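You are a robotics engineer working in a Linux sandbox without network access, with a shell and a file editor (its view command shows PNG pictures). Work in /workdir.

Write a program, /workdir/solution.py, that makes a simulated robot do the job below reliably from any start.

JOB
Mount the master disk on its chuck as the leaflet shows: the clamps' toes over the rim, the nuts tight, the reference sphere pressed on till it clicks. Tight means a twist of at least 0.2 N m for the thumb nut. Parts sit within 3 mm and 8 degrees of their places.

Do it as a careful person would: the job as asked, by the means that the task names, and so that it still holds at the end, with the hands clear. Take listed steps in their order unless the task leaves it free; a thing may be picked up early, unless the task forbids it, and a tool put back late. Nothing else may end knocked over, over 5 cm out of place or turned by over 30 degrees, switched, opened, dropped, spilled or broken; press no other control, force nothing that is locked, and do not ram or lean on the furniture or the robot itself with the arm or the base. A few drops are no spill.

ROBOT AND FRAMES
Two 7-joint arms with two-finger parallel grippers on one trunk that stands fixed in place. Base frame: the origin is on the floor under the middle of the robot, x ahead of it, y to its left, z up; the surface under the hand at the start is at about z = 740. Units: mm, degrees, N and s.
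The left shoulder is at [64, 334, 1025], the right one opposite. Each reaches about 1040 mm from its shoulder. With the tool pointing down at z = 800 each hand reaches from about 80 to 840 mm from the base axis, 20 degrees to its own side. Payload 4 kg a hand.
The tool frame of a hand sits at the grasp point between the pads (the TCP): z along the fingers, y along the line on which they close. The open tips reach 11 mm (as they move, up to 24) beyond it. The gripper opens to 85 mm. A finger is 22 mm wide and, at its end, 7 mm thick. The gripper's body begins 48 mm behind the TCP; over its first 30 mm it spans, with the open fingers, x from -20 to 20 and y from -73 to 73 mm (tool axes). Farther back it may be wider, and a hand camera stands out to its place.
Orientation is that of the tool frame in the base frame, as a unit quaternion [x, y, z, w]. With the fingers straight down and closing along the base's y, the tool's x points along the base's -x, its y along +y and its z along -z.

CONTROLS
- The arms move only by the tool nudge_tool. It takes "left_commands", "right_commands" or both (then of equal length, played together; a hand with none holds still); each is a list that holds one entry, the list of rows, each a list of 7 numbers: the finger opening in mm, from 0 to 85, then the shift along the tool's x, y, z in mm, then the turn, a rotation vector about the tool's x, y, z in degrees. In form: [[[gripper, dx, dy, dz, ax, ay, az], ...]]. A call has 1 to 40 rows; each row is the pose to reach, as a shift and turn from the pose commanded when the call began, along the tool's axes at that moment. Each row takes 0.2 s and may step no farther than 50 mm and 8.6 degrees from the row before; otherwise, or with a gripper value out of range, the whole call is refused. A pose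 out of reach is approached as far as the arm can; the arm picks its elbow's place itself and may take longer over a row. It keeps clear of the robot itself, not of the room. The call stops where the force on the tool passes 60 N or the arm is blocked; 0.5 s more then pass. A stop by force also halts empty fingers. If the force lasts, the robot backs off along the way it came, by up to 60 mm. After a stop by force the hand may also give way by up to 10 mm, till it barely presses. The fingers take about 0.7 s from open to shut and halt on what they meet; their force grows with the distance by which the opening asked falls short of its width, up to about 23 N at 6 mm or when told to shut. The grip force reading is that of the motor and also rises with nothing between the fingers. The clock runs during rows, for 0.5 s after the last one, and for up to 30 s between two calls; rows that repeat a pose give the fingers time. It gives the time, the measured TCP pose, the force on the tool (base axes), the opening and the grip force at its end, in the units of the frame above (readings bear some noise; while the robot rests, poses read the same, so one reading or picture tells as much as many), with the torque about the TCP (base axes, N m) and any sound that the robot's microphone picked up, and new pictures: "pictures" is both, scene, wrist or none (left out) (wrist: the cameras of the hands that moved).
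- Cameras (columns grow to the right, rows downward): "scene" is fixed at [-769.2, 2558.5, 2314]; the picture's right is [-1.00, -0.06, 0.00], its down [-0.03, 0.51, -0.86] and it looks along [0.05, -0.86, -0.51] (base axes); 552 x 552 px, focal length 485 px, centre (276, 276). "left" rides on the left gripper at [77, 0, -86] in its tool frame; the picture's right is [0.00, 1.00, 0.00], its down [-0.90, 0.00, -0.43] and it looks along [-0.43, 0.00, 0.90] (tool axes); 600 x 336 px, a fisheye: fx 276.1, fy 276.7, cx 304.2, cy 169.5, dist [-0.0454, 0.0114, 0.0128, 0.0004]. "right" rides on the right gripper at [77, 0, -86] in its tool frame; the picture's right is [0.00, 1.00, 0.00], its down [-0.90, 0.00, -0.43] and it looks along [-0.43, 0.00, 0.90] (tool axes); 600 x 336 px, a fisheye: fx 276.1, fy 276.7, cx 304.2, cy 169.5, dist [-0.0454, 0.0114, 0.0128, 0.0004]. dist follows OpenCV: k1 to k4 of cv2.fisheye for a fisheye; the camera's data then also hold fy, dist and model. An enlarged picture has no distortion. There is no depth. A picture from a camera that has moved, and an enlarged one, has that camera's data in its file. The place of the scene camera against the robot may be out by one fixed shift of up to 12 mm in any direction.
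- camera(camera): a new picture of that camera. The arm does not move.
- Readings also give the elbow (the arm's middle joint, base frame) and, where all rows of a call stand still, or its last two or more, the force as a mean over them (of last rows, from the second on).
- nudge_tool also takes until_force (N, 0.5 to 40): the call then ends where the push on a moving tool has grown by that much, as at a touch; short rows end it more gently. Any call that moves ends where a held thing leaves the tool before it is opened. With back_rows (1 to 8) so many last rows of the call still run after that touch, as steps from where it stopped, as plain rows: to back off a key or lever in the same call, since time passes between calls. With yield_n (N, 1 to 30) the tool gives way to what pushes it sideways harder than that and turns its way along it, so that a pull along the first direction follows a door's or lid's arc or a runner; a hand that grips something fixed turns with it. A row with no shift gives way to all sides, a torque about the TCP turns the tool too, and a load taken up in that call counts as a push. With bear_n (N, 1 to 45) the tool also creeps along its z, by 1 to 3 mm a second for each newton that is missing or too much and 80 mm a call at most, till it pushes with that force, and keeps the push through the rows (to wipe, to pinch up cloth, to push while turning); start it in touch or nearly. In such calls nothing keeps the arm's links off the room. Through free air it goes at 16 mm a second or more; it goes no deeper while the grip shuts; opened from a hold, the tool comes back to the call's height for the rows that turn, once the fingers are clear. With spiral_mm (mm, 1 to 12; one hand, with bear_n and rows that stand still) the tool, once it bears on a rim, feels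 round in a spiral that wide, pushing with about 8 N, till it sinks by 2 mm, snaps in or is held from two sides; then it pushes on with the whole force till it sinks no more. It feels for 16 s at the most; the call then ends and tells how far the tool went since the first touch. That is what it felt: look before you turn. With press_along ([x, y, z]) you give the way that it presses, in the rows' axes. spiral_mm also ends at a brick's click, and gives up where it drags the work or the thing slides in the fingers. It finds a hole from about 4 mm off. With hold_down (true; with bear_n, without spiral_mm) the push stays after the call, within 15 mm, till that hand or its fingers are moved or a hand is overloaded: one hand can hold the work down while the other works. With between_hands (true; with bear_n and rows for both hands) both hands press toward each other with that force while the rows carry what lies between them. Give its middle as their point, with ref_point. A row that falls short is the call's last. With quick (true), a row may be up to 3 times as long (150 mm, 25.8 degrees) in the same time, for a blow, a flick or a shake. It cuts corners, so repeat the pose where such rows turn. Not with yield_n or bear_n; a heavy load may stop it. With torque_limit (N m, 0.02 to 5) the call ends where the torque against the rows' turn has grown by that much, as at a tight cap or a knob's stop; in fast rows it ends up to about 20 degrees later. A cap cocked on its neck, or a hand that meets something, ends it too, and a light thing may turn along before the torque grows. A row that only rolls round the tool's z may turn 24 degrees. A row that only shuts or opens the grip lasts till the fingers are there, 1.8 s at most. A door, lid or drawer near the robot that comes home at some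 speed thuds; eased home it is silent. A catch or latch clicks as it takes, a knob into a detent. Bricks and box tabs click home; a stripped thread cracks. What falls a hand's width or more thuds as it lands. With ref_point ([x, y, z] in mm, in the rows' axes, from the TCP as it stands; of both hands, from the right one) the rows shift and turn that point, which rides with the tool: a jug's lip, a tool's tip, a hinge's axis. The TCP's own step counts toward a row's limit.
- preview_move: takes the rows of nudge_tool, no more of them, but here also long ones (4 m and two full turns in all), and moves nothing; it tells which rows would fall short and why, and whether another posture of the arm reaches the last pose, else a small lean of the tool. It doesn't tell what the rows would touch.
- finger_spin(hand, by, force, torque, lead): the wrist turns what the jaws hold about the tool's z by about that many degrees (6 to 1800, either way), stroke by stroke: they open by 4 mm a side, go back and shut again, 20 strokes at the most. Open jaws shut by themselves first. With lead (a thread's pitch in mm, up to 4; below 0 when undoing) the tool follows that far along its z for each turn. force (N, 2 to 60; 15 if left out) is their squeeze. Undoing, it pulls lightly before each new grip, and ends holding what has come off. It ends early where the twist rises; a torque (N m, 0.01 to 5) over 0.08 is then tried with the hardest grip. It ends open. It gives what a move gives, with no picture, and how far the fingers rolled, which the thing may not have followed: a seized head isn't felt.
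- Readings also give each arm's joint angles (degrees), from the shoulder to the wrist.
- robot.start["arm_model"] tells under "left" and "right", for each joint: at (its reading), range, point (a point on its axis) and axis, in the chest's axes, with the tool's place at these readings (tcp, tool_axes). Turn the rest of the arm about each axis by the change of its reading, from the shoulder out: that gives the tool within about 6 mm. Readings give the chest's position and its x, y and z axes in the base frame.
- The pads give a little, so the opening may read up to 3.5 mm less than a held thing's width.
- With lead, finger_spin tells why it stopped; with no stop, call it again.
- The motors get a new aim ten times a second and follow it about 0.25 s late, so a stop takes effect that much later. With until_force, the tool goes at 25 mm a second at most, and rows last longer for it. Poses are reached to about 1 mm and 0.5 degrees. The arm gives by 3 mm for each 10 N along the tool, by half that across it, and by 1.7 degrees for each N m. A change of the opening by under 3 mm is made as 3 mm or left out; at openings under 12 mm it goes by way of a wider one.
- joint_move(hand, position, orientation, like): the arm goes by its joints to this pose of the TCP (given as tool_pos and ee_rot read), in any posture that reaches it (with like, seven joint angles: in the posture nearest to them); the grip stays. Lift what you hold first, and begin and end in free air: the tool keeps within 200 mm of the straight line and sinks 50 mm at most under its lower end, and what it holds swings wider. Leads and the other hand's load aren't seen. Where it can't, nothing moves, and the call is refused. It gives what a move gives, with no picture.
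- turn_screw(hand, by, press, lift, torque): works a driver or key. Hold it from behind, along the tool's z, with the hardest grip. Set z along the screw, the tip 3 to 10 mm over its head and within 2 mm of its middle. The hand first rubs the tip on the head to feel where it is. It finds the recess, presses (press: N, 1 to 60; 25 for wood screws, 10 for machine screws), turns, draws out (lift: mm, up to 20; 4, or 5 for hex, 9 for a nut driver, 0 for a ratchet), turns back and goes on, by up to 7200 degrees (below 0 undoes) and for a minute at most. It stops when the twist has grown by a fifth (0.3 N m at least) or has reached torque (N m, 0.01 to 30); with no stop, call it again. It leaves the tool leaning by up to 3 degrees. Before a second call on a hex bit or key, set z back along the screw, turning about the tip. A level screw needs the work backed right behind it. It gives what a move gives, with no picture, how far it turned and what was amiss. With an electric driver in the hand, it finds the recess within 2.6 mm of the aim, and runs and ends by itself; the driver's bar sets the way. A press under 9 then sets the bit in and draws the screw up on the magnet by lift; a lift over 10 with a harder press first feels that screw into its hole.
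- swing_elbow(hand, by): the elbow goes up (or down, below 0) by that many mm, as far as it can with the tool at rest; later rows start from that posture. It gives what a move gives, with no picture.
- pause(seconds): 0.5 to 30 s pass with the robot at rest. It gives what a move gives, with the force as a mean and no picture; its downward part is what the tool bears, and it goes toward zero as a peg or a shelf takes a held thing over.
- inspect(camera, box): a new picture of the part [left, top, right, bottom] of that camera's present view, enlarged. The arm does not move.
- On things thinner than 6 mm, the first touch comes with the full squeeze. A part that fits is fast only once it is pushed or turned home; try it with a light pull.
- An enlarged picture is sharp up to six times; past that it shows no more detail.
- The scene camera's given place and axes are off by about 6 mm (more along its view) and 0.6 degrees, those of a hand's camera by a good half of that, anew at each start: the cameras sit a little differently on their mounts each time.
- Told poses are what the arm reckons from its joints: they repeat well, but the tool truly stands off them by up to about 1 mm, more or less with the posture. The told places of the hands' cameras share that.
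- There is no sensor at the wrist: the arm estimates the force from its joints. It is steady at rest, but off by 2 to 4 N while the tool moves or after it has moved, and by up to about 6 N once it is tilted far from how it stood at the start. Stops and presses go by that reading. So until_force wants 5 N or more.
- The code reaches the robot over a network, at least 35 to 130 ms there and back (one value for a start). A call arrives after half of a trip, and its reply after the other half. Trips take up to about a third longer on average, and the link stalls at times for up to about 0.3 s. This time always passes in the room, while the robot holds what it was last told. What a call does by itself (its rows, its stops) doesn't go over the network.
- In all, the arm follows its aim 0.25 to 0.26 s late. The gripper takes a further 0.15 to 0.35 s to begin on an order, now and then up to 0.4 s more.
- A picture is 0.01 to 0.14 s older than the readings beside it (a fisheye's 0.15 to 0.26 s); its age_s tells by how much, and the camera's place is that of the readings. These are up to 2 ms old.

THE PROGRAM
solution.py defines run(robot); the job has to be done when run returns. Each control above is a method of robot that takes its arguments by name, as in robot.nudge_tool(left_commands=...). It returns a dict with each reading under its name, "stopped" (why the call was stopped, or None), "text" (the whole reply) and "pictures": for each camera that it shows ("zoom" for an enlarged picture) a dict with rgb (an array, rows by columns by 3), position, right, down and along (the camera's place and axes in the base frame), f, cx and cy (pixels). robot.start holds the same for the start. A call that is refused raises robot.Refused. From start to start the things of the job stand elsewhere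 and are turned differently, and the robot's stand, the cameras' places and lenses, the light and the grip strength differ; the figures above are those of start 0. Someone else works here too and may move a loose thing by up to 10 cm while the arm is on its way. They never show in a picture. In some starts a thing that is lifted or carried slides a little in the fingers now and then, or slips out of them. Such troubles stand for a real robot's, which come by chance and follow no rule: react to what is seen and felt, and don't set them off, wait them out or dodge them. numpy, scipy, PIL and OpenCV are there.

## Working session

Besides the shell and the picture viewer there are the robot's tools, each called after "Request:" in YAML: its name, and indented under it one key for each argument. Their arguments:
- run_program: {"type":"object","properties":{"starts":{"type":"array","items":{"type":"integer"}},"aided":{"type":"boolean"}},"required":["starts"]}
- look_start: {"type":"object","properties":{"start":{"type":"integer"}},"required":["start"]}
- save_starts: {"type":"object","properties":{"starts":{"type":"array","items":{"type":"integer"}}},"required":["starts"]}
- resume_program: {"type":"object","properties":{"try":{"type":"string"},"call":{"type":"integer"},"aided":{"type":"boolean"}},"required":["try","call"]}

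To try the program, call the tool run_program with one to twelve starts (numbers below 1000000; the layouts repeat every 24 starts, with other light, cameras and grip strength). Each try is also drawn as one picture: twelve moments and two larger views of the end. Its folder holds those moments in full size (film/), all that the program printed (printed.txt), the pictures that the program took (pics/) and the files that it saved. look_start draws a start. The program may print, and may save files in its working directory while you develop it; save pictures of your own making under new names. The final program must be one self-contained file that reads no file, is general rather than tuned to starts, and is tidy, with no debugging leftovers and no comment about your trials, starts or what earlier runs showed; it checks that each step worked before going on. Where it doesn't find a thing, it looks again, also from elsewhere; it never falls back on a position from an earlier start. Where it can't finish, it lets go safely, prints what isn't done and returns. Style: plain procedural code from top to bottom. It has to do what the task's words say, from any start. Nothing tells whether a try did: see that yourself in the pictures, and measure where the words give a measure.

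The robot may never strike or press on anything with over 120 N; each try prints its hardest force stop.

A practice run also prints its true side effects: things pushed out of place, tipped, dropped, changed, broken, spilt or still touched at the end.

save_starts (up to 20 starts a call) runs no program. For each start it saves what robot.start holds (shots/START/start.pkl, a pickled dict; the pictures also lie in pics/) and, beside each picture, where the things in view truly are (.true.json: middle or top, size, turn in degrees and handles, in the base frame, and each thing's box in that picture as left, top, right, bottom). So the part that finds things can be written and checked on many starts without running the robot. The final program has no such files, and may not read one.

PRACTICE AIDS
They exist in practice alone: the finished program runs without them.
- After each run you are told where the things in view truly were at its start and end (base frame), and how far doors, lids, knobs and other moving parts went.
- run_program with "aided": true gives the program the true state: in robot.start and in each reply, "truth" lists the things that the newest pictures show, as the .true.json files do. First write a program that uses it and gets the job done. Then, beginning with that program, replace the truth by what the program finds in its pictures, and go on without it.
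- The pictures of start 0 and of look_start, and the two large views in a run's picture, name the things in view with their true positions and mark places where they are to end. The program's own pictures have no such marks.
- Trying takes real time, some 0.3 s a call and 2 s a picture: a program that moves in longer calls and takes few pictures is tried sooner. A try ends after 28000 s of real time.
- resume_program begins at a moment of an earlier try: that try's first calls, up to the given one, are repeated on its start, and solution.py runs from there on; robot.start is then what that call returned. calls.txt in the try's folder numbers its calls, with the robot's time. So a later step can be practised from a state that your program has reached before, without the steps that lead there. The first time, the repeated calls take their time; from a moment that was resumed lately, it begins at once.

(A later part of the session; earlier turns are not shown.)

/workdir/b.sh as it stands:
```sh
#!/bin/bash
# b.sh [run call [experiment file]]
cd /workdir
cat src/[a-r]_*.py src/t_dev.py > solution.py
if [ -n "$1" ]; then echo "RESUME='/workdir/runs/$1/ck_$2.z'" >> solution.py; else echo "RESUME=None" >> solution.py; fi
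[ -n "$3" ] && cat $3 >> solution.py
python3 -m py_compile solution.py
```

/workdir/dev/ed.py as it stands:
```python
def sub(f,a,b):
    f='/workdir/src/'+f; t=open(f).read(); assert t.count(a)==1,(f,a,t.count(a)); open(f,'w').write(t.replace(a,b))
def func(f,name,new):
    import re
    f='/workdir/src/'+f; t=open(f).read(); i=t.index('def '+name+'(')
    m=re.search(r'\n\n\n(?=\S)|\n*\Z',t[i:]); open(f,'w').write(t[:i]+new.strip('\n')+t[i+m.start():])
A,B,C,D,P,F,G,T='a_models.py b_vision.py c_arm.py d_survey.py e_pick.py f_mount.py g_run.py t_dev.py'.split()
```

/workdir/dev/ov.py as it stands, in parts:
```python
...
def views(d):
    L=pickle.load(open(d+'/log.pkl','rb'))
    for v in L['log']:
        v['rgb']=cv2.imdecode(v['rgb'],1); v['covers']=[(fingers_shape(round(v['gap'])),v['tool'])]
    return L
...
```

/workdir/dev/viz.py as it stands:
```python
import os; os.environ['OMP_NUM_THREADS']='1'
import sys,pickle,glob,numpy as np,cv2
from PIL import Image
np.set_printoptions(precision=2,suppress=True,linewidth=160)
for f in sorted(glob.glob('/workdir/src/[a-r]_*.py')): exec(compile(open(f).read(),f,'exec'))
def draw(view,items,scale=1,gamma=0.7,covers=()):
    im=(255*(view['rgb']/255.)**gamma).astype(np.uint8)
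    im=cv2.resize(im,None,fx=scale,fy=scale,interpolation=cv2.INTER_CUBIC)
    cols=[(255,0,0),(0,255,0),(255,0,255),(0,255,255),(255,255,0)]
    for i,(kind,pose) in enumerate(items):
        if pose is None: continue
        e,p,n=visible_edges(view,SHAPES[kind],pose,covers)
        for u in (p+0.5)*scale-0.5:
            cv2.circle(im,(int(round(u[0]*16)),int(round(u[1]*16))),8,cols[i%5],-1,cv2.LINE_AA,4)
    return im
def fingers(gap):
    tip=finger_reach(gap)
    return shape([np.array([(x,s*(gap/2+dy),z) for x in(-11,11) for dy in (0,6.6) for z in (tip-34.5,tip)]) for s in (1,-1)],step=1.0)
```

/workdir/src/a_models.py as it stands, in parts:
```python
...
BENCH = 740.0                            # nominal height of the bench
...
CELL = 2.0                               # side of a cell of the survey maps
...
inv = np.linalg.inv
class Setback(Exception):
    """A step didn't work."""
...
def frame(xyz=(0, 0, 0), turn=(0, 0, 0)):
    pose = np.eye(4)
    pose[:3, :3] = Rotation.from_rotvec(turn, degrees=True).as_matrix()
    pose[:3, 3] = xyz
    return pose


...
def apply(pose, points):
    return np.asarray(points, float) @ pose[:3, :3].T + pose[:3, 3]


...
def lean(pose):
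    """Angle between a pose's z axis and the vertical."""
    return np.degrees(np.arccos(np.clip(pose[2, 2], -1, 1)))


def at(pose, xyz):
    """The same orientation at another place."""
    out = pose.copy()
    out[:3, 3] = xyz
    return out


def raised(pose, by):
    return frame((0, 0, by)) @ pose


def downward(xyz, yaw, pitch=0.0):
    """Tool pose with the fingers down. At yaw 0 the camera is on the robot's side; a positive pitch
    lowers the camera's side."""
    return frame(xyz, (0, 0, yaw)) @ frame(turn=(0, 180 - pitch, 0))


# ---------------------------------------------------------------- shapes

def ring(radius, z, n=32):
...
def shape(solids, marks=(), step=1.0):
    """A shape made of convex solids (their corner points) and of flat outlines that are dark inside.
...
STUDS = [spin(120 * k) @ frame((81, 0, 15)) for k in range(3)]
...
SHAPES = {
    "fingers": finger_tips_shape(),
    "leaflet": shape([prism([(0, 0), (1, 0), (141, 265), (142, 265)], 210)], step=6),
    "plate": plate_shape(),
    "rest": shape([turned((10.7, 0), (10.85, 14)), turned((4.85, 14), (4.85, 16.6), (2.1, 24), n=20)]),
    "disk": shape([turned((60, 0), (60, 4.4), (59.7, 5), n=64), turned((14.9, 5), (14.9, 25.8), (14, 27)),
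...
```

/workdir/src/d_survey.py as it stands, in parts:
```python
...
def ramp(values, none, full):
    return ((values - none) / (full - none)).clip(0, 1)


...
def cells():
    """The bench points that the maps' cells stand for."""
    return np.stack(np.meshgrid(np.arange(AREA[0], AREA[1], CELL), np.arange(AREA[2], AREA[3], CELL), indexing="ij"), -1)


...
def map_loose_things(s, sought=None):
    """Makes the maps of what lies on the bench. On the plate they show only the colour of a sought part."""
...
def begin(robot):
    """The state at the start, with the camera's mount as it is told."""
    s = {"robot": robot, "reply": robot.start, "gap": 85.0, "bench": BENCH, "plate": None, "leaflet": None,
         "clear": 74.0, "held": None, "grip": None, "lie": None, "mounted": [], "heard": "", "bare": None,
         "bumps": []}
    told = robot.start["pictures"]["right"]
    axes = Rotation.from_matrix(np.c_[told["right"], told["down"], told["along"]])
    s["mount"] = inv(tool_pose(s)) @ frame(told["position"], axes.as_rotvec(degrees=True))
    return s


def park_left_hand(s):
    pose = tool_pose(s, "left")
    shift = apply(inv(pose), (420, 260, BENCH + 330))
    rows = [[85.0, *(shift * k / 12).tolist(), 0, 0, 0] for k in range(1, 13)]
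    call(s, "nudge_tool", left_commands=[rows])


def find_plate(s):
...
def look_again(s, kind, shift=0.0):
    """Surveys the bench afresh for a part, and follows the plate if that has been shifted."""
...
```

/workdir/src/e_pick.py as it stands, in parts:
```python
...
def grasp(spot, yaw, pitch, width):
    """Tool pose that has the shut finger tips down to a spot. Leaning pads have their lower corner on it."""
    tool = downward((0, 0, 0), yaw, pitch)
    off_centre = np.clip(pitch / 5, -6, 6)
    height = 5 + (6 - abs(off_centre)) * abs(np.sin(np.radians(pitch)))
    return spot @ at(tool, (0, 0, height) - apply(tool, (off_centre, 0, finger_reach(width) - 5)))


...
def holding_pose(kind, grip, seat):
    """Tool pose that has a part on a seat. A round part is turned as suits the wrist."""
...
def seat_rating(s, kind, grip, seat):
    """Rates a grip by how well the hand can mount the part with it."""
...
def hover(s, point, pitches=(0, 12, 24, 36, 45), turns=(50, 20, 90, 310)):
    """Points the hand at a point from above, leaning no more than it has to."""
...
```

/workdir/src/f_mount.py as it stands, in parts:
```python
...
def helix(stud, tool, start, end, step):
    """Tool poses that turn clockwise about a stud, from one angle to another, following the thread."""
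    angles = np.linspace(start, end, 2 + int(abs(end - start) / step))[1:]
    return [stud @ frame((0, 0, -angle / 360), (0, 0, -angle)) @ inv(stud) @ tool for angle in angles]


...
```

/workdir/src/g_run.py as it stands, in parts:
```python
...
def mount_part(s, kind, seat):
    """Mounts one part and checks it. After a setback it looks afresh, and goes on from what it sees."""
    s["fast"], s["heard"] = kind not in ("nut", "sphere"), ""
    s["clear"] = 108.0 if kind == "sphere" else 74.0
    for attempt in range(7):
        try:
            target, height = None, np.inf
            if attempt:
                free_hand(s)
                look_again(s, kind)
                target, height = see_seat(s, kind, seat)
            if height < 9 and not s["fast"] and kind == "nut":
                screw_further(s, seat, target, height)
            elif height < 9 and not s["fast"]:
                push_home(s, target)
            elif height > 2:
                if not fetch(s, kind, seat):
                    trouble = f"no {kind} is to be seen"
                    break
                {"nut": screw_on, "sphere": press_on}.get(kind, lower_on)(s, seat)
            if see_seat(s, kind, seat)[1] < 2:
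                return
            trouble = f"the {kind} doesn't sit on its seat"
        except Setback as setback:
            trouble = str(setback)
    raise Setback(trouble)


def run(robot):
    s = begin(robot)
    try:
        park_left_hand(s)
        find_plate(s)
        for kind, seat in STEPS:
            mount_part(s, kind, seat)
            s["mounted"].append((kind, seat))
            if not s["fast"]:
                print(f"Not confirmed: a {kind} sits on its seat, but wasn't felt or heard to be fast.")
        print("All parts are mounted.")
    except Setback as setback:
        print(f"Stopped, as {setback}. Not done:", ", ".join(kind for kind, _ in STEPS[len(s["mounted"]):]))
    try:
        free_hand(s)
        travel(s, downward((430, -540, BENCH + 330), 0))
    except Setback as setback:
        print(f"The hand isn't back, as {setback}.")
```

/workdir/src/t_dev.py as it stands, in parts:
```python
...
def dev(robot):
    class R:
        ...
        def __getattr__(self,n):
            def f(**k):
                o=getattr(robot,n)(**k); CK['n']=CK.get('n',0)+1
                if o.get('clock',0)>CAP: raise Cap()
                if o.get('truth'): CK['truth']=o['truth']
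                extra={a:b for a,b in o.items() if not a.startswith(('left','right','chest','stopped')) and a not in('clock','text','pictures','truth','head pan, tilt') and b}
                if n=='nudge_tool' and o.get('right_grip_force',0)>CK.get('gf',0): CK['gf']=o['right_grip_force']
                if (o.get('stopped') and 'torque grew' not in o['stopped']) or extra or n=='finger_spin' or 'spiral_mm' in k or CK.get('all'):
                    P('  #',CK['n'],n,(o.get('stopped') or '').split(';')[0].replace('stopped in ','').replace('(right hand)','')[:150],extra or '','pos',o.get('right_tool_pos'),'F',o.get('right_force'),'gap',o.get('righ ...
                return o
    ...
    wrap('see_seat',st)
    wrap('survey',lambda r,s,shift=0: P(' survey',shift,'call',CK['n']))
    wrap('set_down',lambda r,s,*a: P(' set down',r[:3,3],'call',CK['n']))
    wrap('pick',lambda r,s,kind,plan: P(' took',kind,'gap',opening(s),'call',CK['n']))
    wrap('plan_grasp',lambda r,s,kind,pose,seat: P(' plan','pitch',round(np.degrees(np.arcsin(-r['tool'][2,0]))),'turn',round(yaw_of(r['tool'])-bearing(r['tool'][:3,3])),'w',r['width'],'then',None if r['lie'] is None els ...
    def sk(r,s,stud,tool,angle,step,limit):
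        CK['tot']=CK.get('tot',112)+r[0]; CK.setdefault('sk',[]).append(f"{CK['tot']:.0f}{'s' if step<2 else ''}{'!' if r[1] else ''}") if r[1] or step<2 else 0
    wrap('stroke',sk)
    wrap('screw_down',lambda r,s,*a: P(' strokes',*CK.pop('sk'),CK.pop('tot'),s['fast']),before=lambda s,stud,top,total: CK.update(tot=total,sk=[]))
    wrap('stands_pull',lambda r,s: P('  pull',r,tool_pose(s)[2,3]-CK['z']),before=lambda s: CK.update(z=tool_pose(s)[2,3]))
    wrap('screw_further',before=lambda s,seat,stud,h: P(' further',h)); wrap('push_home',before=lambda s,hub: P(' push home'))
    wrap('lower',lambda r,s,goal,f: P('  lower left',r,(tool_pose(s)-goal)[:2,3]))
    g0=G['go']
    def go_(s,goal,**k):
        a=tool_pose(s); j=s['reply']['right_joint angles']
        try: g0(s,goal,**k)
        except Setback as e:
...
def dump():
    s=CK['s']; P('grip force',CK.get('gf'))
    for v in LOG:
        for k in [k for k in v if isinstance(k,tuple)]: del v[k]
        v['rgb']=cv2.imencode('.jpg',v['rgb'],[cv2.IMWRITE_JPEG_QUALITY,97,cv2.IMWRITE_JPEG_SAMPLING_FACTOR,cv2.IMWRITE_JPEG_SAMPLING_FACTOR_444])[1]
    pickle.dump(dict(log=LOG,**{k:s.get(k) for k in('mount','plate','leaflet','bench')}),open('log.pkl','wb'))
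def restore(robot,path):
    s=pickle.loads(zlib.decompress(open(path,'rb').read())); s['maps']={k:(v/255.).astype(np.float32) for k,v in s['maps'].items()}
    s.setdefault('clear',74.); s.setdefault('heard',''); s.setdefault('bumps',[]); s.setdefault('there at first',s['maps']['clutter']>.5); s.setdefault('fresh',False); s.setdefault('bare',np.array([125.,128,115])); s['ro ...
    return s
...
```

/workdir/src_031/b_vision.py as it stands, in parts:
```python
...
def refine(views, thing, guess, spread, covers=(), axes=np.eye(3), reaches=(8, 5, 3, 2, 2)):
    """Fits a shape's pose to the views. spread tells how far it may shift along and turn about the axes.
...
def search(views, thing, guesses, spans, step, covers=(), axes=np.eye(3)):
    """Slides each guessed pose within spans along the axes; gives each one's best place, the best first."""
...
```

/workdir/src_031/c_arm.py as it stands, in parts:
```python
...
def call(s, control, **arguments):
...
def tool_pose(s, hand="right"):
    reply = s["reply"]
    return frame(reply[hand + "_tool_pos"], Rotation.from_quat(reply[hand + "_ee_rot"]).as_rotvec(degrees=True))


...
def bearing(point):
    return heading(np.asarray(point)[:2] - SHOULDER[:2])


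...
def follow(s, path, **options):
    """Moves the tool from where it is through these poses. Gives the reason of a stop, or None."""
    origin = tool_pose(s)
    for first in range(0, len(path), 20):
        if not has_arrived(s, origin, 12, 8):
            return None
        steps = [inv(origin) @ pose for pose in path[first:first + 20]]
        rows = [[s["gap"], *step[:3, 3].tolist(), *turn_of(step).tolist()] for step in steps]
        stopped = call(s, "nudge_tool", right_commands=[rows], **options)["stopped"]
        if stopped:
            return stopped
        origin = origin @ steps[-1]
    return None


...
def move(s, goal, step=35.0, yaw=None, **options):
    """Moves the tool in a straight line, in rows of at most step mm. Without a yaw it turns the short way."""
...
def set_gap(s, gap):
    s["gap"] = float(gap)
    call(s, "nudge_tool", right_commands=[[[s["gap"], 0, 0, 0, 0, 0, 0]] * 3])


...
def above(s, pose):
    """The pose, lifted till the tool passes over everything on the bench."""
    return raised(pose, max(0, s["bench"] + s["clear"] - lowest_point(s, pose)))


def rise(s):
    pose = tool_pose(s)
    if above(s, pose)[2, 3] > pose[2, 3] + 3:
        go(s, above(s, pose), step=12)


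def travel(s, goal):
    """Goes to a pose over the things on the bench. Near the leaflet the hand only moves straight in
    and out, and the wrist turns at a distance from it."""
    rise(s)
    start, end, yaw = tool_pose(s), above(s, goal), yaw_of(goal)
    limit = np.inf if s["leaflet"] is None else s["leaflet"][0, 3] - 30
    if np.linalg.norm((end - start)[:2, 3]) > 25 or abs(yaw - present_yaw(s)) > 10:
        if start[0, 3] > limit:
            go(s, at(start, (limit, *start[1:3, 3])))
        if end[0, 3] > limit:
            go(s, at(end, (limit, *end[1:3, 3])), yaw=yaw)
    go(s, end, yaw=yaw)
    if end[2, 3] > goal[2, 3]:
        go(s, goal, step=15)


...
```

View /workdir/pics/m0.png

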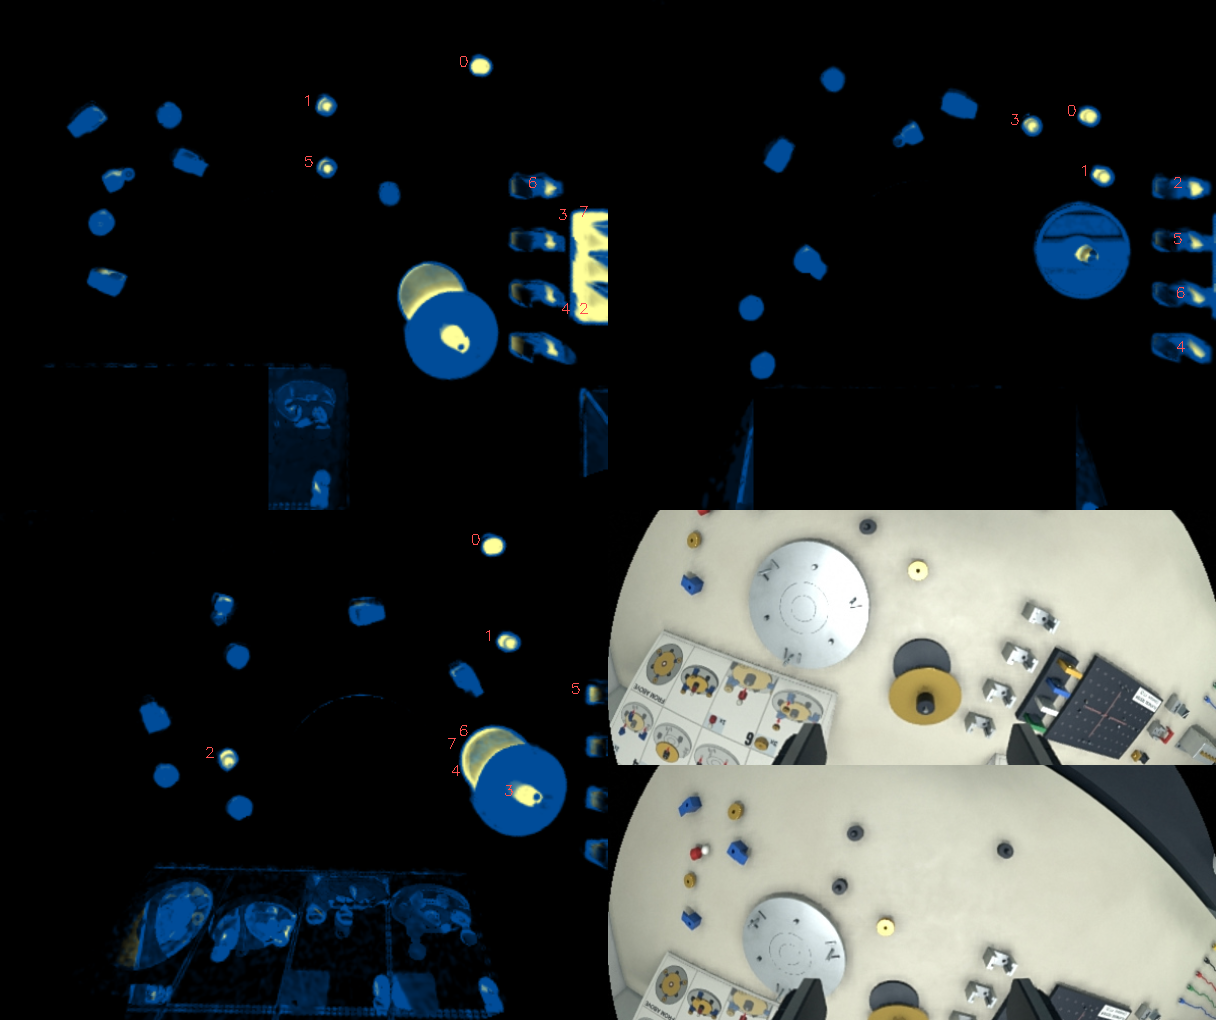

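```bash
cd /workdir; cat > dev/r6.py <<'EOF'
exec(open('/workdir/dev/ov.py').read().split("if __name__")[0])
from multiprocessing import Pool
def mean_over(values, inner, outer):
    radius = np.hypot(*np.mgrid[-outer:outer + 1:CELL, -outer:outer + 1:CELL])
    kernel = ((radius >= inner) & (radius <= outer)).astype(np.float32)
    return cv2.filter2D(values, -1, kernel / kernel.sum(), borderType=cv2.BORDER_CONSTANT)
c0=colours
def colours(view):
    m=c0(view); rgb = cv2.GaussianBlur(view["rgb"].astype(np.float32), (0, 0), 0.8)
    logs = np.log(rgb / view["bare"] + 0.1)
    red, blue, light = logs[..., 0] - logs[..., 1], logs[..., 2] - logs[..., 1], logs.max(2)
    m['r2']=(ramp(light,-.1,-.45)*ramp(abs(blue-red),.9,.6)).astype(np.float32)
    m['r3']=(ramp(light,-.05,-.3)*ramp(abs(blue-red),.7,.45)).astype(np.float32)
    return m
def one(d):
    L=views(d); sv=L['log'][:6]; out=d[-12:]
    T={}
    for v in sv:
        for t in v['truth']: T[(t['name'].split()[-1],*np.round(t['centre'][:2],-1))]=np.array(t['centre'][:2])
        h,w=v['rgb'].shape[:2]; v['bare']=np.median(v['rgb'][:h//2,w//5:-w//5],(0,1))
    c=[p for k,p in T.items() if k[0]=='plate'][0]; lf=[p for k,p in T.items() if k[0]=='leaflet'][0]
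    s=dict(survey=sv,mount=L['mount'],mounted=[],leaflet=L['leaflet'],bench=740.,plate=frame((*c,740))); map_loose_things(s); m=s['maps']
    tr=[p for k,p in T.items() if k[0]=='rest']; D=np.array([np.linalg.norm(cells()-p,axis=2) for p in tr]); res=[]
    for key in ('rest','r2','r3'):
        for w,halo in ((.5,18),(1,18),(2,18),(3,20)):
            f=mean_over(m[key],0,8)-(mean_over((m[key]+m['clutter'])/2,halo,halo+10) if w==.5 else w*mean_over(m['clutter'],halo,halo+10))
            res.append((min(f[x<10].max() for x in D),f[D.min(0)>24].max()))
    return out,np.array(res),None if L['leaflet'] is None else (apply(L['leaflet'],(71,0,133))[:2]-lf).round(),lf-c
ds=sorted(glob.glob('/workdir/runs/032_*')+glob.glob('/workdir/runs/029_*')+glob.glob('/workdir/runs/023_*'))
with Pool(2) as P_: R=P_.map(one,ds,1)
for o,r,l,x in R: print(o,(r[:,0]-r[:,1]).round(2),l,x.round())
A=np.array([r[1] for r in R]); print('worst true',A[...,0].min(0)); print('best false',A[...,1].max(0)); print('margin',(A[...,0]-A[...,1]).min(0))
EOF
time python3 dev/r6.py
```

```text
s/023_start0 [0.12 0.13 0.43 0.62 0.16 0.16 0.39 0.55 0.15 0.21 0.35 0.35] [-22.   0.] [238. -34.]
s/023_start1 [-0.    0.1   0.31  0.41  0.11  0.22  0.42  0.53  0.12  0.21  0.32  0.44] [-23.  -2.] [271.  -7.]
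/023_start11 [0.04 0.08 0.36 0.54 0.19 0.21 0.46 0.62 0.24 0.25 0.44 0.46] [-22.   0.] [244.  39.]
s/023_start2 [0.31 0.51 0.57 0.6  0.35 0.35 0.41 0.44 0.17 0.17 0.22 0.25] [-23.  -1.] [260. -49.]
s/023_start3 [0.11 0.21 0.41 0.47 0.13 0.23 0.4  0.49 0.09 0.15 0.21 0.31] [-22.   0.] [268. -30.]
s/023_start5 [0.44 0.49 0.59 0.56 0.23 0.29 0.38 0.35 0.06 0.09 0.14 0.1 ] [-24.   1.] [244. 110.]
s/023_start6 [0.14 0.14 0.47 0.75 0.27 0.27 0.47 0.53 0.09 0.1  0.16 0.15] [-23.  -1.] [225. -66.]
s/023_start8 [0.24 0.32 0.43 0.43 0.22 0.22 0.32 0.32 0.1  0.12 0.18 0.16] [-21.   0.] [232. -15.]
/029_start13 [0.3  0.35 0.44 0.41 0.16 0.21 0.29 0.24 0.04 0.06 0.08 0.06] [-23.   0.] [284. -16.]
/029_start14 [0.17 0.3  0.53 0.59 0.19 0.29 0.51 0.56 0.11 0.15 0.24 0.28] [-21.   1.] [246. -18.]
s/029_start8 [0.21 0.27 0.42 0.38 0.21 0.22 0.38 0.41 0.13 0.11 0.2  0.23] [-21.  -0.] [232. -15.]
/032_start16 [0.1  0.1  0.45 0.64 0.23 0.25 0.48 0.61 0.11 0.18 0.35 0.5 ] [-22.   1.] [ 215. -152.]
/032_start17 [0.11 0.2  0.38 0.4  0.11 0.19 0.28 0.3  0.09 0.07 0.15 0.17] [-21.  -0.] [256.  18.]
/032_start18 [0.26 0.32 0.34 0.33 0.13 0.14 0.16 0.14 0.02 0.02 0.03 0.03] None [225. -73.]
/032_start19 [0.49 0.74 0.87 0.79 0.29 0.35 0.44 0.37 0.04 0.1  0.14 0.07] [-24.  -1.] [284. -12.]
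/032_start21 [0.23 0.46 0.53 0.47 0.25 0.29 0.36 0.3  0.04 0.06 0.11 0.06] [-23.  -1.] [217.  -8.]
/032_start22 [0.09 0.17 0.35 0.4  0.1  0.18 0.35 0.39 0.11 0.17 0.26 0.36] [-21.  -2.] [264. -68.]
/032_start23 [0.23 0.38 0.48 0.47 0.21 0.25 0.36 0.34 0.07 0.11 0.17 0.11] [-23.   0.] [253. -17.]
/032_start30 [0.12 0.12 0.44 0.61 0.22 0.21 0.4  0.53 0.1  0.1  0.15 0.17] [-21.  -0.] [225. -66.]
/032_start31 [0.19 0.3  0.41 0.35 0.07 0.14 0.23 0.17 0.03 0.04 0.07 0.04] [-21.   0.] [226. -35.]
/032_start33 [0.22 0.31 0.51 0.55 0.19 0.28 0.47 0.52 0.14 0.23 0.35 0.44] [-23.   0.] [266. -17.]
/032_start34 [-0.1  -0.06  0.29  0.36  0.02  0.11  0.29  0.36  0.09  0.18  0.35  0.44] [ -22. -111.] [ 228. -125.]
/032_start35 [0.24 0.3  0.65 0.77 0.25 0.24 0.45 0.55 0.11 0.11 0.15 0.17] [-22.   1.] [244.  39.]
worst true [0.5  0.5  0.5  0.5  0.81 0.81 0.81 0.81 0.96 0.96 0.91 0.93]
best false [0.72 0.64 0.41 0.41 0.86 0.8  0.79 0.8  0.98 0.97 0.96 0.97]
margin [-0.1  -0.06  0.29  0.33  0.02  0.11  0.16  0.14  0.02  0.02  0.03  0.03]
real	0m18.099s
user	0m29.120s
sys	0m5.192s
```

```bash
cd /workdir; cat > /tmp/e5.py <<'EOF'
exec(open('/workdir/dev/ed.py').read())
func(D,'candidates','''
def candidates(s, kind):
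    """Places where the survey shows a blot of the part's colour and size, the likeliest first.
    Other things are as dark as a rest, but don't stand as free."""
    def mean_over(values, inner, outer):
        radius = np.hypot(*np.mgrid[-outer:outer + 1:CELL, -outer:outer + 1:CELL])
        kernel = ((radius >= inner) & (radius <= outer)).astype(np.float32)
        return cv2.filter2D(values, -1, kernel / kernel.sum(), borderType=cv2.BORDER_CONSTANT)

    core, halo = {"plate": (96, 110), "disk": (58, 66), "clamp": (10, 26), "nut": (10, 20)}.get(kind, (8, 18))
    fill = mean_over(s["maps"][kind], 0, core) - mean_over(s["maps"][kind], halo, halo + 10)
    crowding = mean_over(s["maps"]["clutter"], halo, halo + 10) * (kind == "rest")
    grid, places = cells(), []
    while fill.max() > 0.25 and len(places) < 8:
        merit = np.where(fill > 0.25, fill - 2 * crowding, -np.inf)
        places.append(grid[np.unravel_index(merit.argmax(), merit.shape)])
        fill[np.linalg.norm(grid - places[-1], axis=2) < halo + 6] = 0
    return places
''')
func(D,'find_leaflet','''
def find_leaflet(s):
    """The pose of the leaflet, which leans back behind the plate, or None."""
    x, y = s["plate"][:2, 3]
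    views = [dict(view, eye=view["tool"] @ s["mount"]) for view in s["survey"][2:4]]
    guesses = [frame((x + dx, y + dy, s["bench"])) for dx in (140, 220) for dy in range(-240, 241, 80)]
    guesses = search(views, SHAPES["leaflet"], guesses, (42, 42, 0), 3)
    pose, support = best_fit(views, SHAPES["leaflet"], guesses[:6], (8, 8, 0.1, 0.1, 0.3, 3))
    return pose if support > 0.5 else None
''')
EOF
python3 /tmp/e5.py; cat > dev/r7.py <<'EOF'
exec(open('/workdir/dev/ov.py').read().split("if __name__")[0])
from multiprocessing import Pool
b0=best_fit; SUP=[]
def best_fit(views,thing,guesses,spread,**k):
    r=[refine(views,thing,g,spread,**k) for g in guesses]; SUP[:]=[(round(p[1,3]),round(x,2)) for p,x in r]; return max(r,key=lambda f:f[1])
def one(d):
    L=views(d); sv=L['log'][:6]; out=d[-12:]
    T={}
    for v in sv:
        for t in v['truth']: T[(t['name'].split()[-1],*np.round(t['centre'][:2],-1))]=np.array(t['centre'][:2])
        h,w=v['rgb'].shape[:2]; v['bare']=np.median(v['rgb'][:h//2,w//5:-w//5],(0,1))
    c=[p for k,p in T.items() if k[0]=='plate'][0]; lf=[p for k,p in T.items() if k[0]=='leaflet'][0]
    s=dict(survey=sv,mount=L['mount'],mounted=[],bench=740.,plate=frame((*c,740))); s['leaflet']=l=find_leaflet(s); map_loose_things(s)
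    tr=[p for k,p in T.items() if k[0]=='rest']
    return f"{out} {None if l is None else (apply(l,(71,0,133))[:2]-lf).round()} {SUP} {[int(min(np.linalg.norm(x-p) for p in tr)) for x in candidates(s,'rest')]}"
ds=sorted(glob.glob('/workdir/runs/032_*')+glob.glob('/workdir/runs/029_*')+glob.glob('/workdir/runs/023_*'))
with Pool(2) as P_: print(*P_.map(one,ds,1),sep='\n')
EOF
time python3 dev/r7.py
```

```text
s/023_start0 [-22.  -1.] [(-401, 0.94), (-401, 0.93), (-192, 0.55), (-289, 0.56), (-507, 0.56), (-612, 0.44)] [3, 4, 3, 193, 536, 527, 219, 199]
s/023_start1 [-23.  -2.] [(-452, 0.8), (-452, 0.8), (-559, 0.54), (-563, 0.52), (-485, 0.48), (-520, 0.46)] [3, 3, 2, 124, 265, 147, 205, 105]
/023_start11 [-23.  -1.] [(-372, 0.93), (-372, 0.93), (-478, 0.55), (-264, 0.55), (-189, 0.52), (-372, 0.41)] [5, 3, 4, 215, 628, 208, 621, 311]
s/023_start2 [-23.  -2.] [(-402, 0.92), (-402, 0.93), (-194, 0.55), (-402, 0.92), (-295, 0.58), (-509, 0.57)] [3, 4, 2, 486, 159, 125, 198, 137]
s/023_start3 [-22.   0.] [(-450, 0.78), (-450, 0.79), (-461, 0.58), (-557, 0.57), (-450, 0.79), (-658, 0.56)] [2, 2, 1, 168, 342, 184, 281, 218]
s/023_start5 [-24.   0.] [(-273, 0.91), (-162, 0.78), (-273, 0.91), (-380, 0.5), (-443, 0.36), (-263, 0.24)] [3, 5, 5, 97, 135]
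s/023_start6 [-22.  -1.] [(-432, 0.96), (-211, 0.48), (-325, 0.61), (-539, 0.55), (-320, 0.63), (-582, 0.45)] [5, 3, 1, 304, 593, 302, 580, 119]
s/023_start8 [-21.  -0.] [(-371, 0.91), (-160, 0.54), (-215, 0.51), (-262, 0.49), (-392, 0.66), (-478, 0.52)] [3, 2, 2, 393, 241, 182, 157, 61]
/029_start13 [-23.   0.] [(-400, 0.89), (-420, 0.66), (-511, 0.55), (-612, 0.49), (-292, 0.57), (-188, 0.56)] [3, 3, 3, 121, 330, 186]
/029_start14 [-22.  -0.] [(-461, 0.9), (-567, 0.62), (-672, 0.55), (-479, 0.63), (-353, 0.53), (-213, 0.21)] [2, 2, 2, 93, 279, 214, 148, 50]
s/029_start8 [-21.  -0.] [(-371, 0.9), (-160, 0.46), (-216, 0.48), (-392, 0.64), (-263, 0.55), (-478, 0.51)] [5, 3, 4, 393, 241, 181, 156, 61]
/032_start16 [-22.   1.] [(-557, 0.95), (-626, 0.7), (-527, 0.66), (-445, 0.6), (-248, 0.47), (-349, 0.49)] [4, 4, 0, 148, 193, 274, 590, 289]
/032_start17 [-22.   0.] [(-423, 0.89), (-423, 0.83), (-529, 0.56), (-591, 0.44), (-634, 0.5), (-169, 0.47)] [0, 3, 2, 306, 443, 406, 366, 316]
/032_start18 [-5. -0.] [(-450, 0.61), (-512, 0.41), (-601, 0.34), (-419, 0.44), (-137, 0.37), (-234, 0.38)] [7, 6, 4, 134, 122, 175, 147, 124]
/032_start19 [-23.  -1.] [(-401, 0.61), (-422, 0.39), (-293, 0.39), (-193, 0.37), (-189, 0.38), (-508, 0.34)] [3, 2, 2, 89, 79, 124, 106, 74]
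/032_start21 [-23.  -1.] [(-401, 0.9), (-427, 0.61), (-513, 0.53), (-193, 0.52), (-193, 0.52), (-613, 0.46)] [3, 3, 2, 207, 213, 97, 86, 154]
/032_start22 [-22.  -2.] [(-519, 0.92), (-519, 0.92), (-626, 0.63), (-641, 0.53), (-626, 0.63), (-641, 0.54)] [2, 4, 5, 101, 116, 164, 194, 220]
/032_start23 [-22.  -0.] [(-400, 0.82), (-420, 0.59), (-507, 0.51), (-612, 0.44), (-188, 0.52), (-293, 0.48)] [1, 2, 2, 157, 205, 139, 96, 120]
/032_start30 [-22.  -0.] [(-431, 0.93), (-210, 0.48), (-538, 0.55), (-600, 0.46), (-324, 0.58), (-324, 0.57)] [3, 4, 2, 305, 308, 594, 581, 304]
/032_start31 [-21.  -1.] [(-401, 0.7), (-401, 0.7), (-508, 0.46), (-293, 0.46), (-609, 0.44), (-189, 0.45)] [1, 2, 2, 84, 162, 573, 218, 123]
/032_start33 [-23.   1.] [(-446, 0.94), (-446, 0.94), (-553, 0.61), (-657, 0.56), (-467, 0.64), (-334, 0.62)] [3, 3, 1, 130, 207, 125, 158, 117]
/032_start34 [-22.  -1.] [(-608, 0.81), (-718, 0.78), (-608, 0.81), (-501, 0.56), (-400, 0.39), (-296, 0.37)] [2, 2, 2, 185, 250, 317, 383, 344]
/032_start35 [-22.   0.] [(-371, 0.94), (-371, 0.94), (-186, 0.53), (-263, 0.53), (-477, 0.55), (-370, 0.4)] [2, 3, 4, 217, 628, 209, 362, 212]
real	0m34.843s
user	1m3.353s
sys	0m2.435s
```

```bash
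cd /workdir; sed -i 's/for view in s\["survey"\]\[2:4\]\]/for view in s["survey"][1:5]]/' src/d_survey.py; python3 dev/r7.py | cut -c1-110
```

```text
s/023_start0 [-22.  -1.] [(-401, 0.93), (-401, 0.93), (-187, 0.52), (-402, 0.39), (-288, 0.55), (-508, 0.52)] 
s/023_start1 [-22.  -2.] [(-452, 0.88), (-452, 0.88), (-239, 0.48), (-559, 0.55), (-563, 0.54), (-485, 0.51)] 
/023_start11 [-22.  -1.] [(-372, 0.92), (-372, 0.92), (-187, 0.53), (-371, 0.43), (-371, 0.43), (-478, 0.51)] 
s/023_start2 [-23.  -2.] [(-402, 0.94), (-402, 0.94), (-189, 0.54), (-402, 0.95), (-509, 0.54), (-295, 0.57)] 
s/023_start3 [-22.   0.] [(-450, 0.85), (-450, 0.85), (-450, 0.84), (-557, 0.56), (-450, 0.84), (-662, 0.53)] 
s/023_start5 [-24.   0.] [(-274, 0.88), (-273, 0.89), (-166, 0.75), (-380, 0.49), (-261, 0.29), (-481, 0.35)] 
s/023_start6 [-22.  -1.] [(-432, 0.96), (-211, 0.44), (-325, 0.58), (-320, 0.6), (-539, 0.51), (-601, 0.4)] [5
s/023_start8 [-21.   0.] [(-371, 0.9), (-198, 0.49), (-160, 0.49), (-259, 0.53), (-478, 0.5), (-392, 0.61)] [3
/029_start13 [-22.   0.] [(-400, 0.92), (-421, 0.62), (-186, 0.52), (-400, 0.92), (-292, 0.56), (-507, 0.54)] 
/029_start14 [-21.  -1.] [(-461, 0.89), (-667, 0.49), (-567, 0.55), (-229, 0.45), (-477, 0.6), (-248, 0.31)] [
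s/029_start8 [-21.  -0.] [(-371, 0.9), (-198, 0.48), (-160, 0.49), (-263, 0.52), (-392, 0.6), (-478, 0.5)] [5,
/032_start16 [-21.   1.] [(-556, 0.93), (-626, 0.63), (-242, 0.41), (-445, 0.58), (-445, 0.59), (-348, 0.47)] 
/032_start17 [-21.   0.] [(-422, 0.89), (-422, 0.89), (-229, 0.55), (-228, 0.47), (-529, 0.51), (-230, 0.53)] 
/032_start18 [-14.   1.] [(-452, 0.51), (-336, 0.45), (-230, 0.37), (-139, 0.37), (-559, 0.4), (-603, 0.35)] [
/032_start19 [-23.  -1.] [(-401, 0.74), (-189, 0.45), (-422, 0.45), (-293, 0.43), (-193, 0.43), (-401, 0.74)] 
/032_start21 [-23.  -1.] [(-401, 0.89), (-193, 0.51), (-427, 0.58), (-188, 0.55), (-288, 0.54), (-513, 0.5)] [
/032_start22 [-22.  -2.] [(-519, 0.91), (-519, 0.91), (-669, 0.56), (-641, 0.51), (-626, 0.56), (-564, 0.48)] 
/032_start23 [-23.  -0.] [(-400, 0.85), (-188, 0.53), (-426, 0.54), (-507, 0.48), (-612, 0.4), (-288, 0.53)] [
/032_start30 [-21.  -0.] [(-431, 0.93), (-199, 0.42), (-538, 0.5), (-323, 0.55), (-319, 0.58), (-600, 0.39)] [
/032_start31 [-21.  -1.] [(-401, 0.81), (-401, 0.81), (-507, 0.48), (-289, 0.53), (-189, 0.47), (-612, 0.41)] 
/032_start33 [-22.   1.] [(-445, 0.94), (-446, 0.94), (-553, 0.56), (-657, 0.5), (-467, 0.61), (-226, 0.53)] [
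/032_start34 [-22.  -1.] [(-608, 0.83), (-720, 0.76), (-608, 0.83), (-497, 0.6), (-297, 0.41), (-400, 0.42)] [
/032_start35 [-22.   0.] [(-371, 0.93), (-371, 0.93), (-184, 0.54), (-371, 0.45), (-371, 0.45), (-264, 0.47)] 
```

```bash
cd /workdir; cat > /tmp/e6.py <<'EOF'
exec(open('/workdir/dev/ed.py').read())
sub(C,'''def travel(s, goal):''','''def mend_posture(s):
    """Takes the arm back to its usual posture where a strong lean of the tool has flipped the wrist."""
    joints = s["reply"]["right_joint angles"]
    if abs(joints[2]) > 75 or abs(joints[4]) > 100:
        move(s, at(tool_pose(s), HOME[:3, 3]))
        call(s, "joint_move", hand="right", position=HOME[:3, 3].tolist(),
             orientation=Rotation.from_matrix(HOME[:3, :3]).as_quat().tolist(), like=s["posture"])


def travel(s, goal):''')
sub(C,'''    rise(s)
    start, end, yaw''','''    rise(s)
    mend_posture(s)
    start, end, yaw''')
sub(C,'''        if stopped:
            return stopped
''','''        if stopped and s["held"] and "left the tool" in stopped:
            s["held"] = None
            raise Setback("the part slipped out of the fingers")
        if stopped:
            return stopped
''')
sub(A,'''# ---------------------------------------------------------------- shapes
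''','''HOME = downward((430, -540, BENCH + 330), 0)


# ---------------------------------------------------------------- shapes
''')
sub(G,'travel(s, downward((430, -540, BENCH + 330), 0))','travel(s, HOME)')
sub(G,'range(7)','range(10)')
sub(D,'''"bumps": []}''','''"bumps": [], "posture": list(robot.start["right_joint angles"])}''')
sub(T,"s.setdefault('clear',74.);","s.setdefault('clear',74.); s.setdefault('posture',[-7.7,16.4,30.1,80.5,-8.2,85.3,-142.6]);")
sub(T,"""                if n=='nudge_tool' and o.get('right_grip_force'""","""                if n=='nudge_tool':
                    j=np.array(o['right_joint angles']); CK['lo']=np.minimum(CK.get('lo',j),j); CK['hi']=np.maximum(CK.get('hi',j),j)
                if n=='nudge_tool' and o.get('right_grip_force'""")
sub(T,"P('grip force',CK.get('gf'))","P('grip force',CK.get('gf'),'joints',CK.get('lo'),CK.get('hi'))")
sub(T,"n=='finger_spin'","n=='joint_move'")
sub(T,"before=lambda s,stud,top,total: CK.update(tot=total,sk=[]))","before=lambda s,stud,top,total: (CK.update(tot=total,sk=[]),P(' joints',s['reply']['right_joint angles'])))")
sub(T,"CK.pop('tot'),s['fast'])","CK.pop('tot'),s['fast'],s['reply']['right_joint angles'])")
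EOF
python3 /tmp/e6.py; cat > dev/x6.py <<'EOF'
def real_run(robot):
    s=begin(robot); park_left_hand(s); find_plate(s); CK['all']=1
    seat=min((raised(st,27) for st in STUDS),key=lambda st:(s['plate']@st)[1,3])
    P('LOOK AGAIN'); look_again(s,'nut'); P('HOVER'); hover(s,apply(s['plate']@seat,(0,0,15)),(15,25))
    stud=s['plate']@seat; pinch=frame((0,0,4))
    grips=[inv(grasp(pinch,0,p,26)) for p in (0,10,-10,18,-18)]
    P([round(seat_rating(s,'nut',g,seat)+lean(g)/6,2) for g in grips])
    home=holding_pose('nut',grips[0],stud); set_gap(s,35); P('TRAVEL'); travel(s,raised(home,20)); tool=raised(home,20)
    for k in range(3):
        P('STROKE',tool[:3,3]); follow(s,helix(stud,tool,0,112,6)); follow(s,helix(stud,tool,112,0,7.5))
    P('FLIP')
    for spot,p,t in (((761,-546,790),-50,181),((700,-600,790),-50,150),((500,-560,790),-50,200)):
        g=downward(spot,bearing(spot)+t,p)
        try:
            travel(s,above(s,g)); P('  at lean'); travel(s,above(s,downward((500,-560,790),bearing((500,-560))+90,0))); P('  upright'); travel(s,raised(home,60))
        except Setback as e: P('ERR',e)
    P('FORCED')
    travel(s,HOME)
    call(s,'joint_move',hand='right',position=[450,-500,1050],orientation=[0,1,0,0],like=[-46.3,42.3,-31.4,92.3,-153.4,-52.8,34.8])
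    travel(s,raised(home,60))
EOF
./b.sh "" "" dev/x6.py
```

```text
(no output)
```

Request:
run_program:
  starts: [34,19]
  aided: true

```text
start 34: the program ran to its end; ended at 208 s after 92 calls; force stops 0; side effects: none; picture: runs/033_start34/film.png
truly, at the start (base frame, mm): chuck plate middle [611.0, -482.0, 765.0], turned -93.0 degrees; disk rest middle [391.0, -426.0, 752.0], turned -62.0 degrees; disk rest middle [474.0, -425.0, 752.0], turned -31.0 degrees; disk rest middle [338.0, -218.0, 752.0], turned -90.0 degrees; master disk middle [698.0, -257.0, 764.0], turned 84.0 degrees; toe clamp middle [622.0, -718.0, 753.0], turned 69.0 degrees; toe clamp middle [467.0, -605.0, 753.0], turned -113.0 degrees; toe clamp middle [413.0, -744.0, 753.0], turned 128.0 degrees; thumb nut middle [509.0, -341.0, 747.0], turned 168.0 degrees; thumb nut middle [547.0, -726.0, 747.0], turned -163.0 degrees; thumb nut middle [405.0, -635.0, 747.0], turned 87.0 degrees; reference sphere middle [486.0, -700.0, 750.0], turned 116.0 degrees; gold flat middle [548.0, -65.0, 768.0], turned -90.0 degrees; blue lens middle [586.0, -65.0, 768.0], turned -90.0 degrees; slotted holder middle [500.0, -150.0, 757.0], turned -90.0 degrees; white screen middle [624.0, -65.0, 768.0], turned -90.0 degrees
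truly, at the end (base frame, mm): chuck plate middle [611.0, -482.0, 765.0], turned -93.0 degrees; disk rest middle [391.0, -426.0, 752.0], turned -62.0 degrees; disk rest middle [474.0, -425.0, 752.0], turned -31.0 degrees; disk rest middle [338.0, -218.0, 752.0], turned -90.0 degrees; master disk middle [698.0, -257.0, 764.0], turned 84.0 degrees; toe clamp middle [622.0, -718.0, 753.0], turned 69.0 degrees; toe clamp middle [467.0, -605.0, 753.0], turned -113.0 degrees; toe clamp middle [413.0, -744.0, 753.0], turned 128.0 degrees; thumb nut middle [509.0, -341.0, 747.0], turned 168.0 degrees; thumb nut middle [547.0, -726.0, 747.0], turned -163.0 degrees; thumb nut middle [405.0, -635.0, 747.0], turned 87.0 degrees; reference sphere middle [486.0, -700.0, 750.0], turned 116.0 degrees; leaflet middle [839.0, -607.0, 873.0], turned -90.0 degrees; disk pad middle [646.0, -283.0, 744.0], turned 105.0 degrees; breadboard middle [605.0, 135.0, 752.0], turned -90.0 degrees; slotted holder middle [570.0, -150.0, 757.0], turned -90.0 degrees

start 19: the program ran to its end; ended at 221 s after 92 calls; force stops 0; side effects: none; picture: runs/033_start19/film.png
truly, at the start (base frame, mm): chuck plate middle [585.0, -388.0, 765.0], turned -108.0 degrees; disk rest middle [742.0, -411.0, 752.0], turned -168.0 degrees; disk rest middle [522.0, -159.0, 752.0], turned 126.0 degrees; disk rest middle [391.0, -426.0, 752.0], turned 158.0 degrees; master disk middle [412.0, -182.0, 757.0], turned 91.0 degrees; toe clamp middle [733.0, -616.0, 753.0], turned 85.0 degrees; toe clamp middle [466.0, -672.0, 753.0], turned -77.0 degrees; toe clamp middle [548.0, -708.0, 753.0], turned 175.0 degrees; thumb nut middle [544.0, -572.0, 747.0], turned 29.0 degrees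; thumb nut middle [640.0, -563.0, 747.0], turned 9.0 degrees; thumb nut middle [685.0, -664.0, 747.0], turned -37.0 degrees; reference sphere middle [525.0, -631.0, 750.0], turned -54.0 degrees; slotted holder middle [500.0, -50.0, 757.0], turned -90.0 degrees; gold flat middle [548.0, 35.0, 768.0], turned -90.0 degrees; blue lens middle [586.0, 35.0, 768.0], turned -90.0 degrees; slotted holder middle [570.0, -50.0, 757.0], turned -90.0 degrees
truly, at the end (base frame, mm): chuck plate middle [585.0, -388.0, 765.0], turned -108.0 degrees; disk rest middle [742.0, -411.0, 752.0], turned -168.0 degrees; disk rest middle [522.0, -159.0, 752.0], turned 126.0 degrees; disk rest middle [391.0, -426.0, 752.0], turned 158.0 degrees; master disk middle [412.0, -182.0, 757.0], turned 91.0 degrees; toe clamp middle [733.0, -616.0, 753.0], turned 85.0 degrees; toe clamp middle [466.0, -672.0, 753.0], turned -77.0 degrees; toe clamp middle [548.0, -708.0, 753.0], turned 175.0 degrees; thumb nut middle [544.0, -572.0, 747.0], turned 29.0 degrees; thumb nut middle [640.0, -563.0, 747.0], turned 9.0 degrees; thumb nut middle [685.0, -664.0, 747.0], turned -37.0 degrees; reference sphere middle [525.0, -631.0, 750.0], turned -54.0 degrees; disk pad middle [615.0, -190.0, 744.0], turned 90.0 degrees; leaflet middle [869.0, -400.0, 873.0], turned -90.0 degrees; breadboard middle [605.0, 235.0, 752.0], turned -90.0 degrees; gold flat middle [548.0, 35.0, 768.0], turned -90.0 degrees
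```

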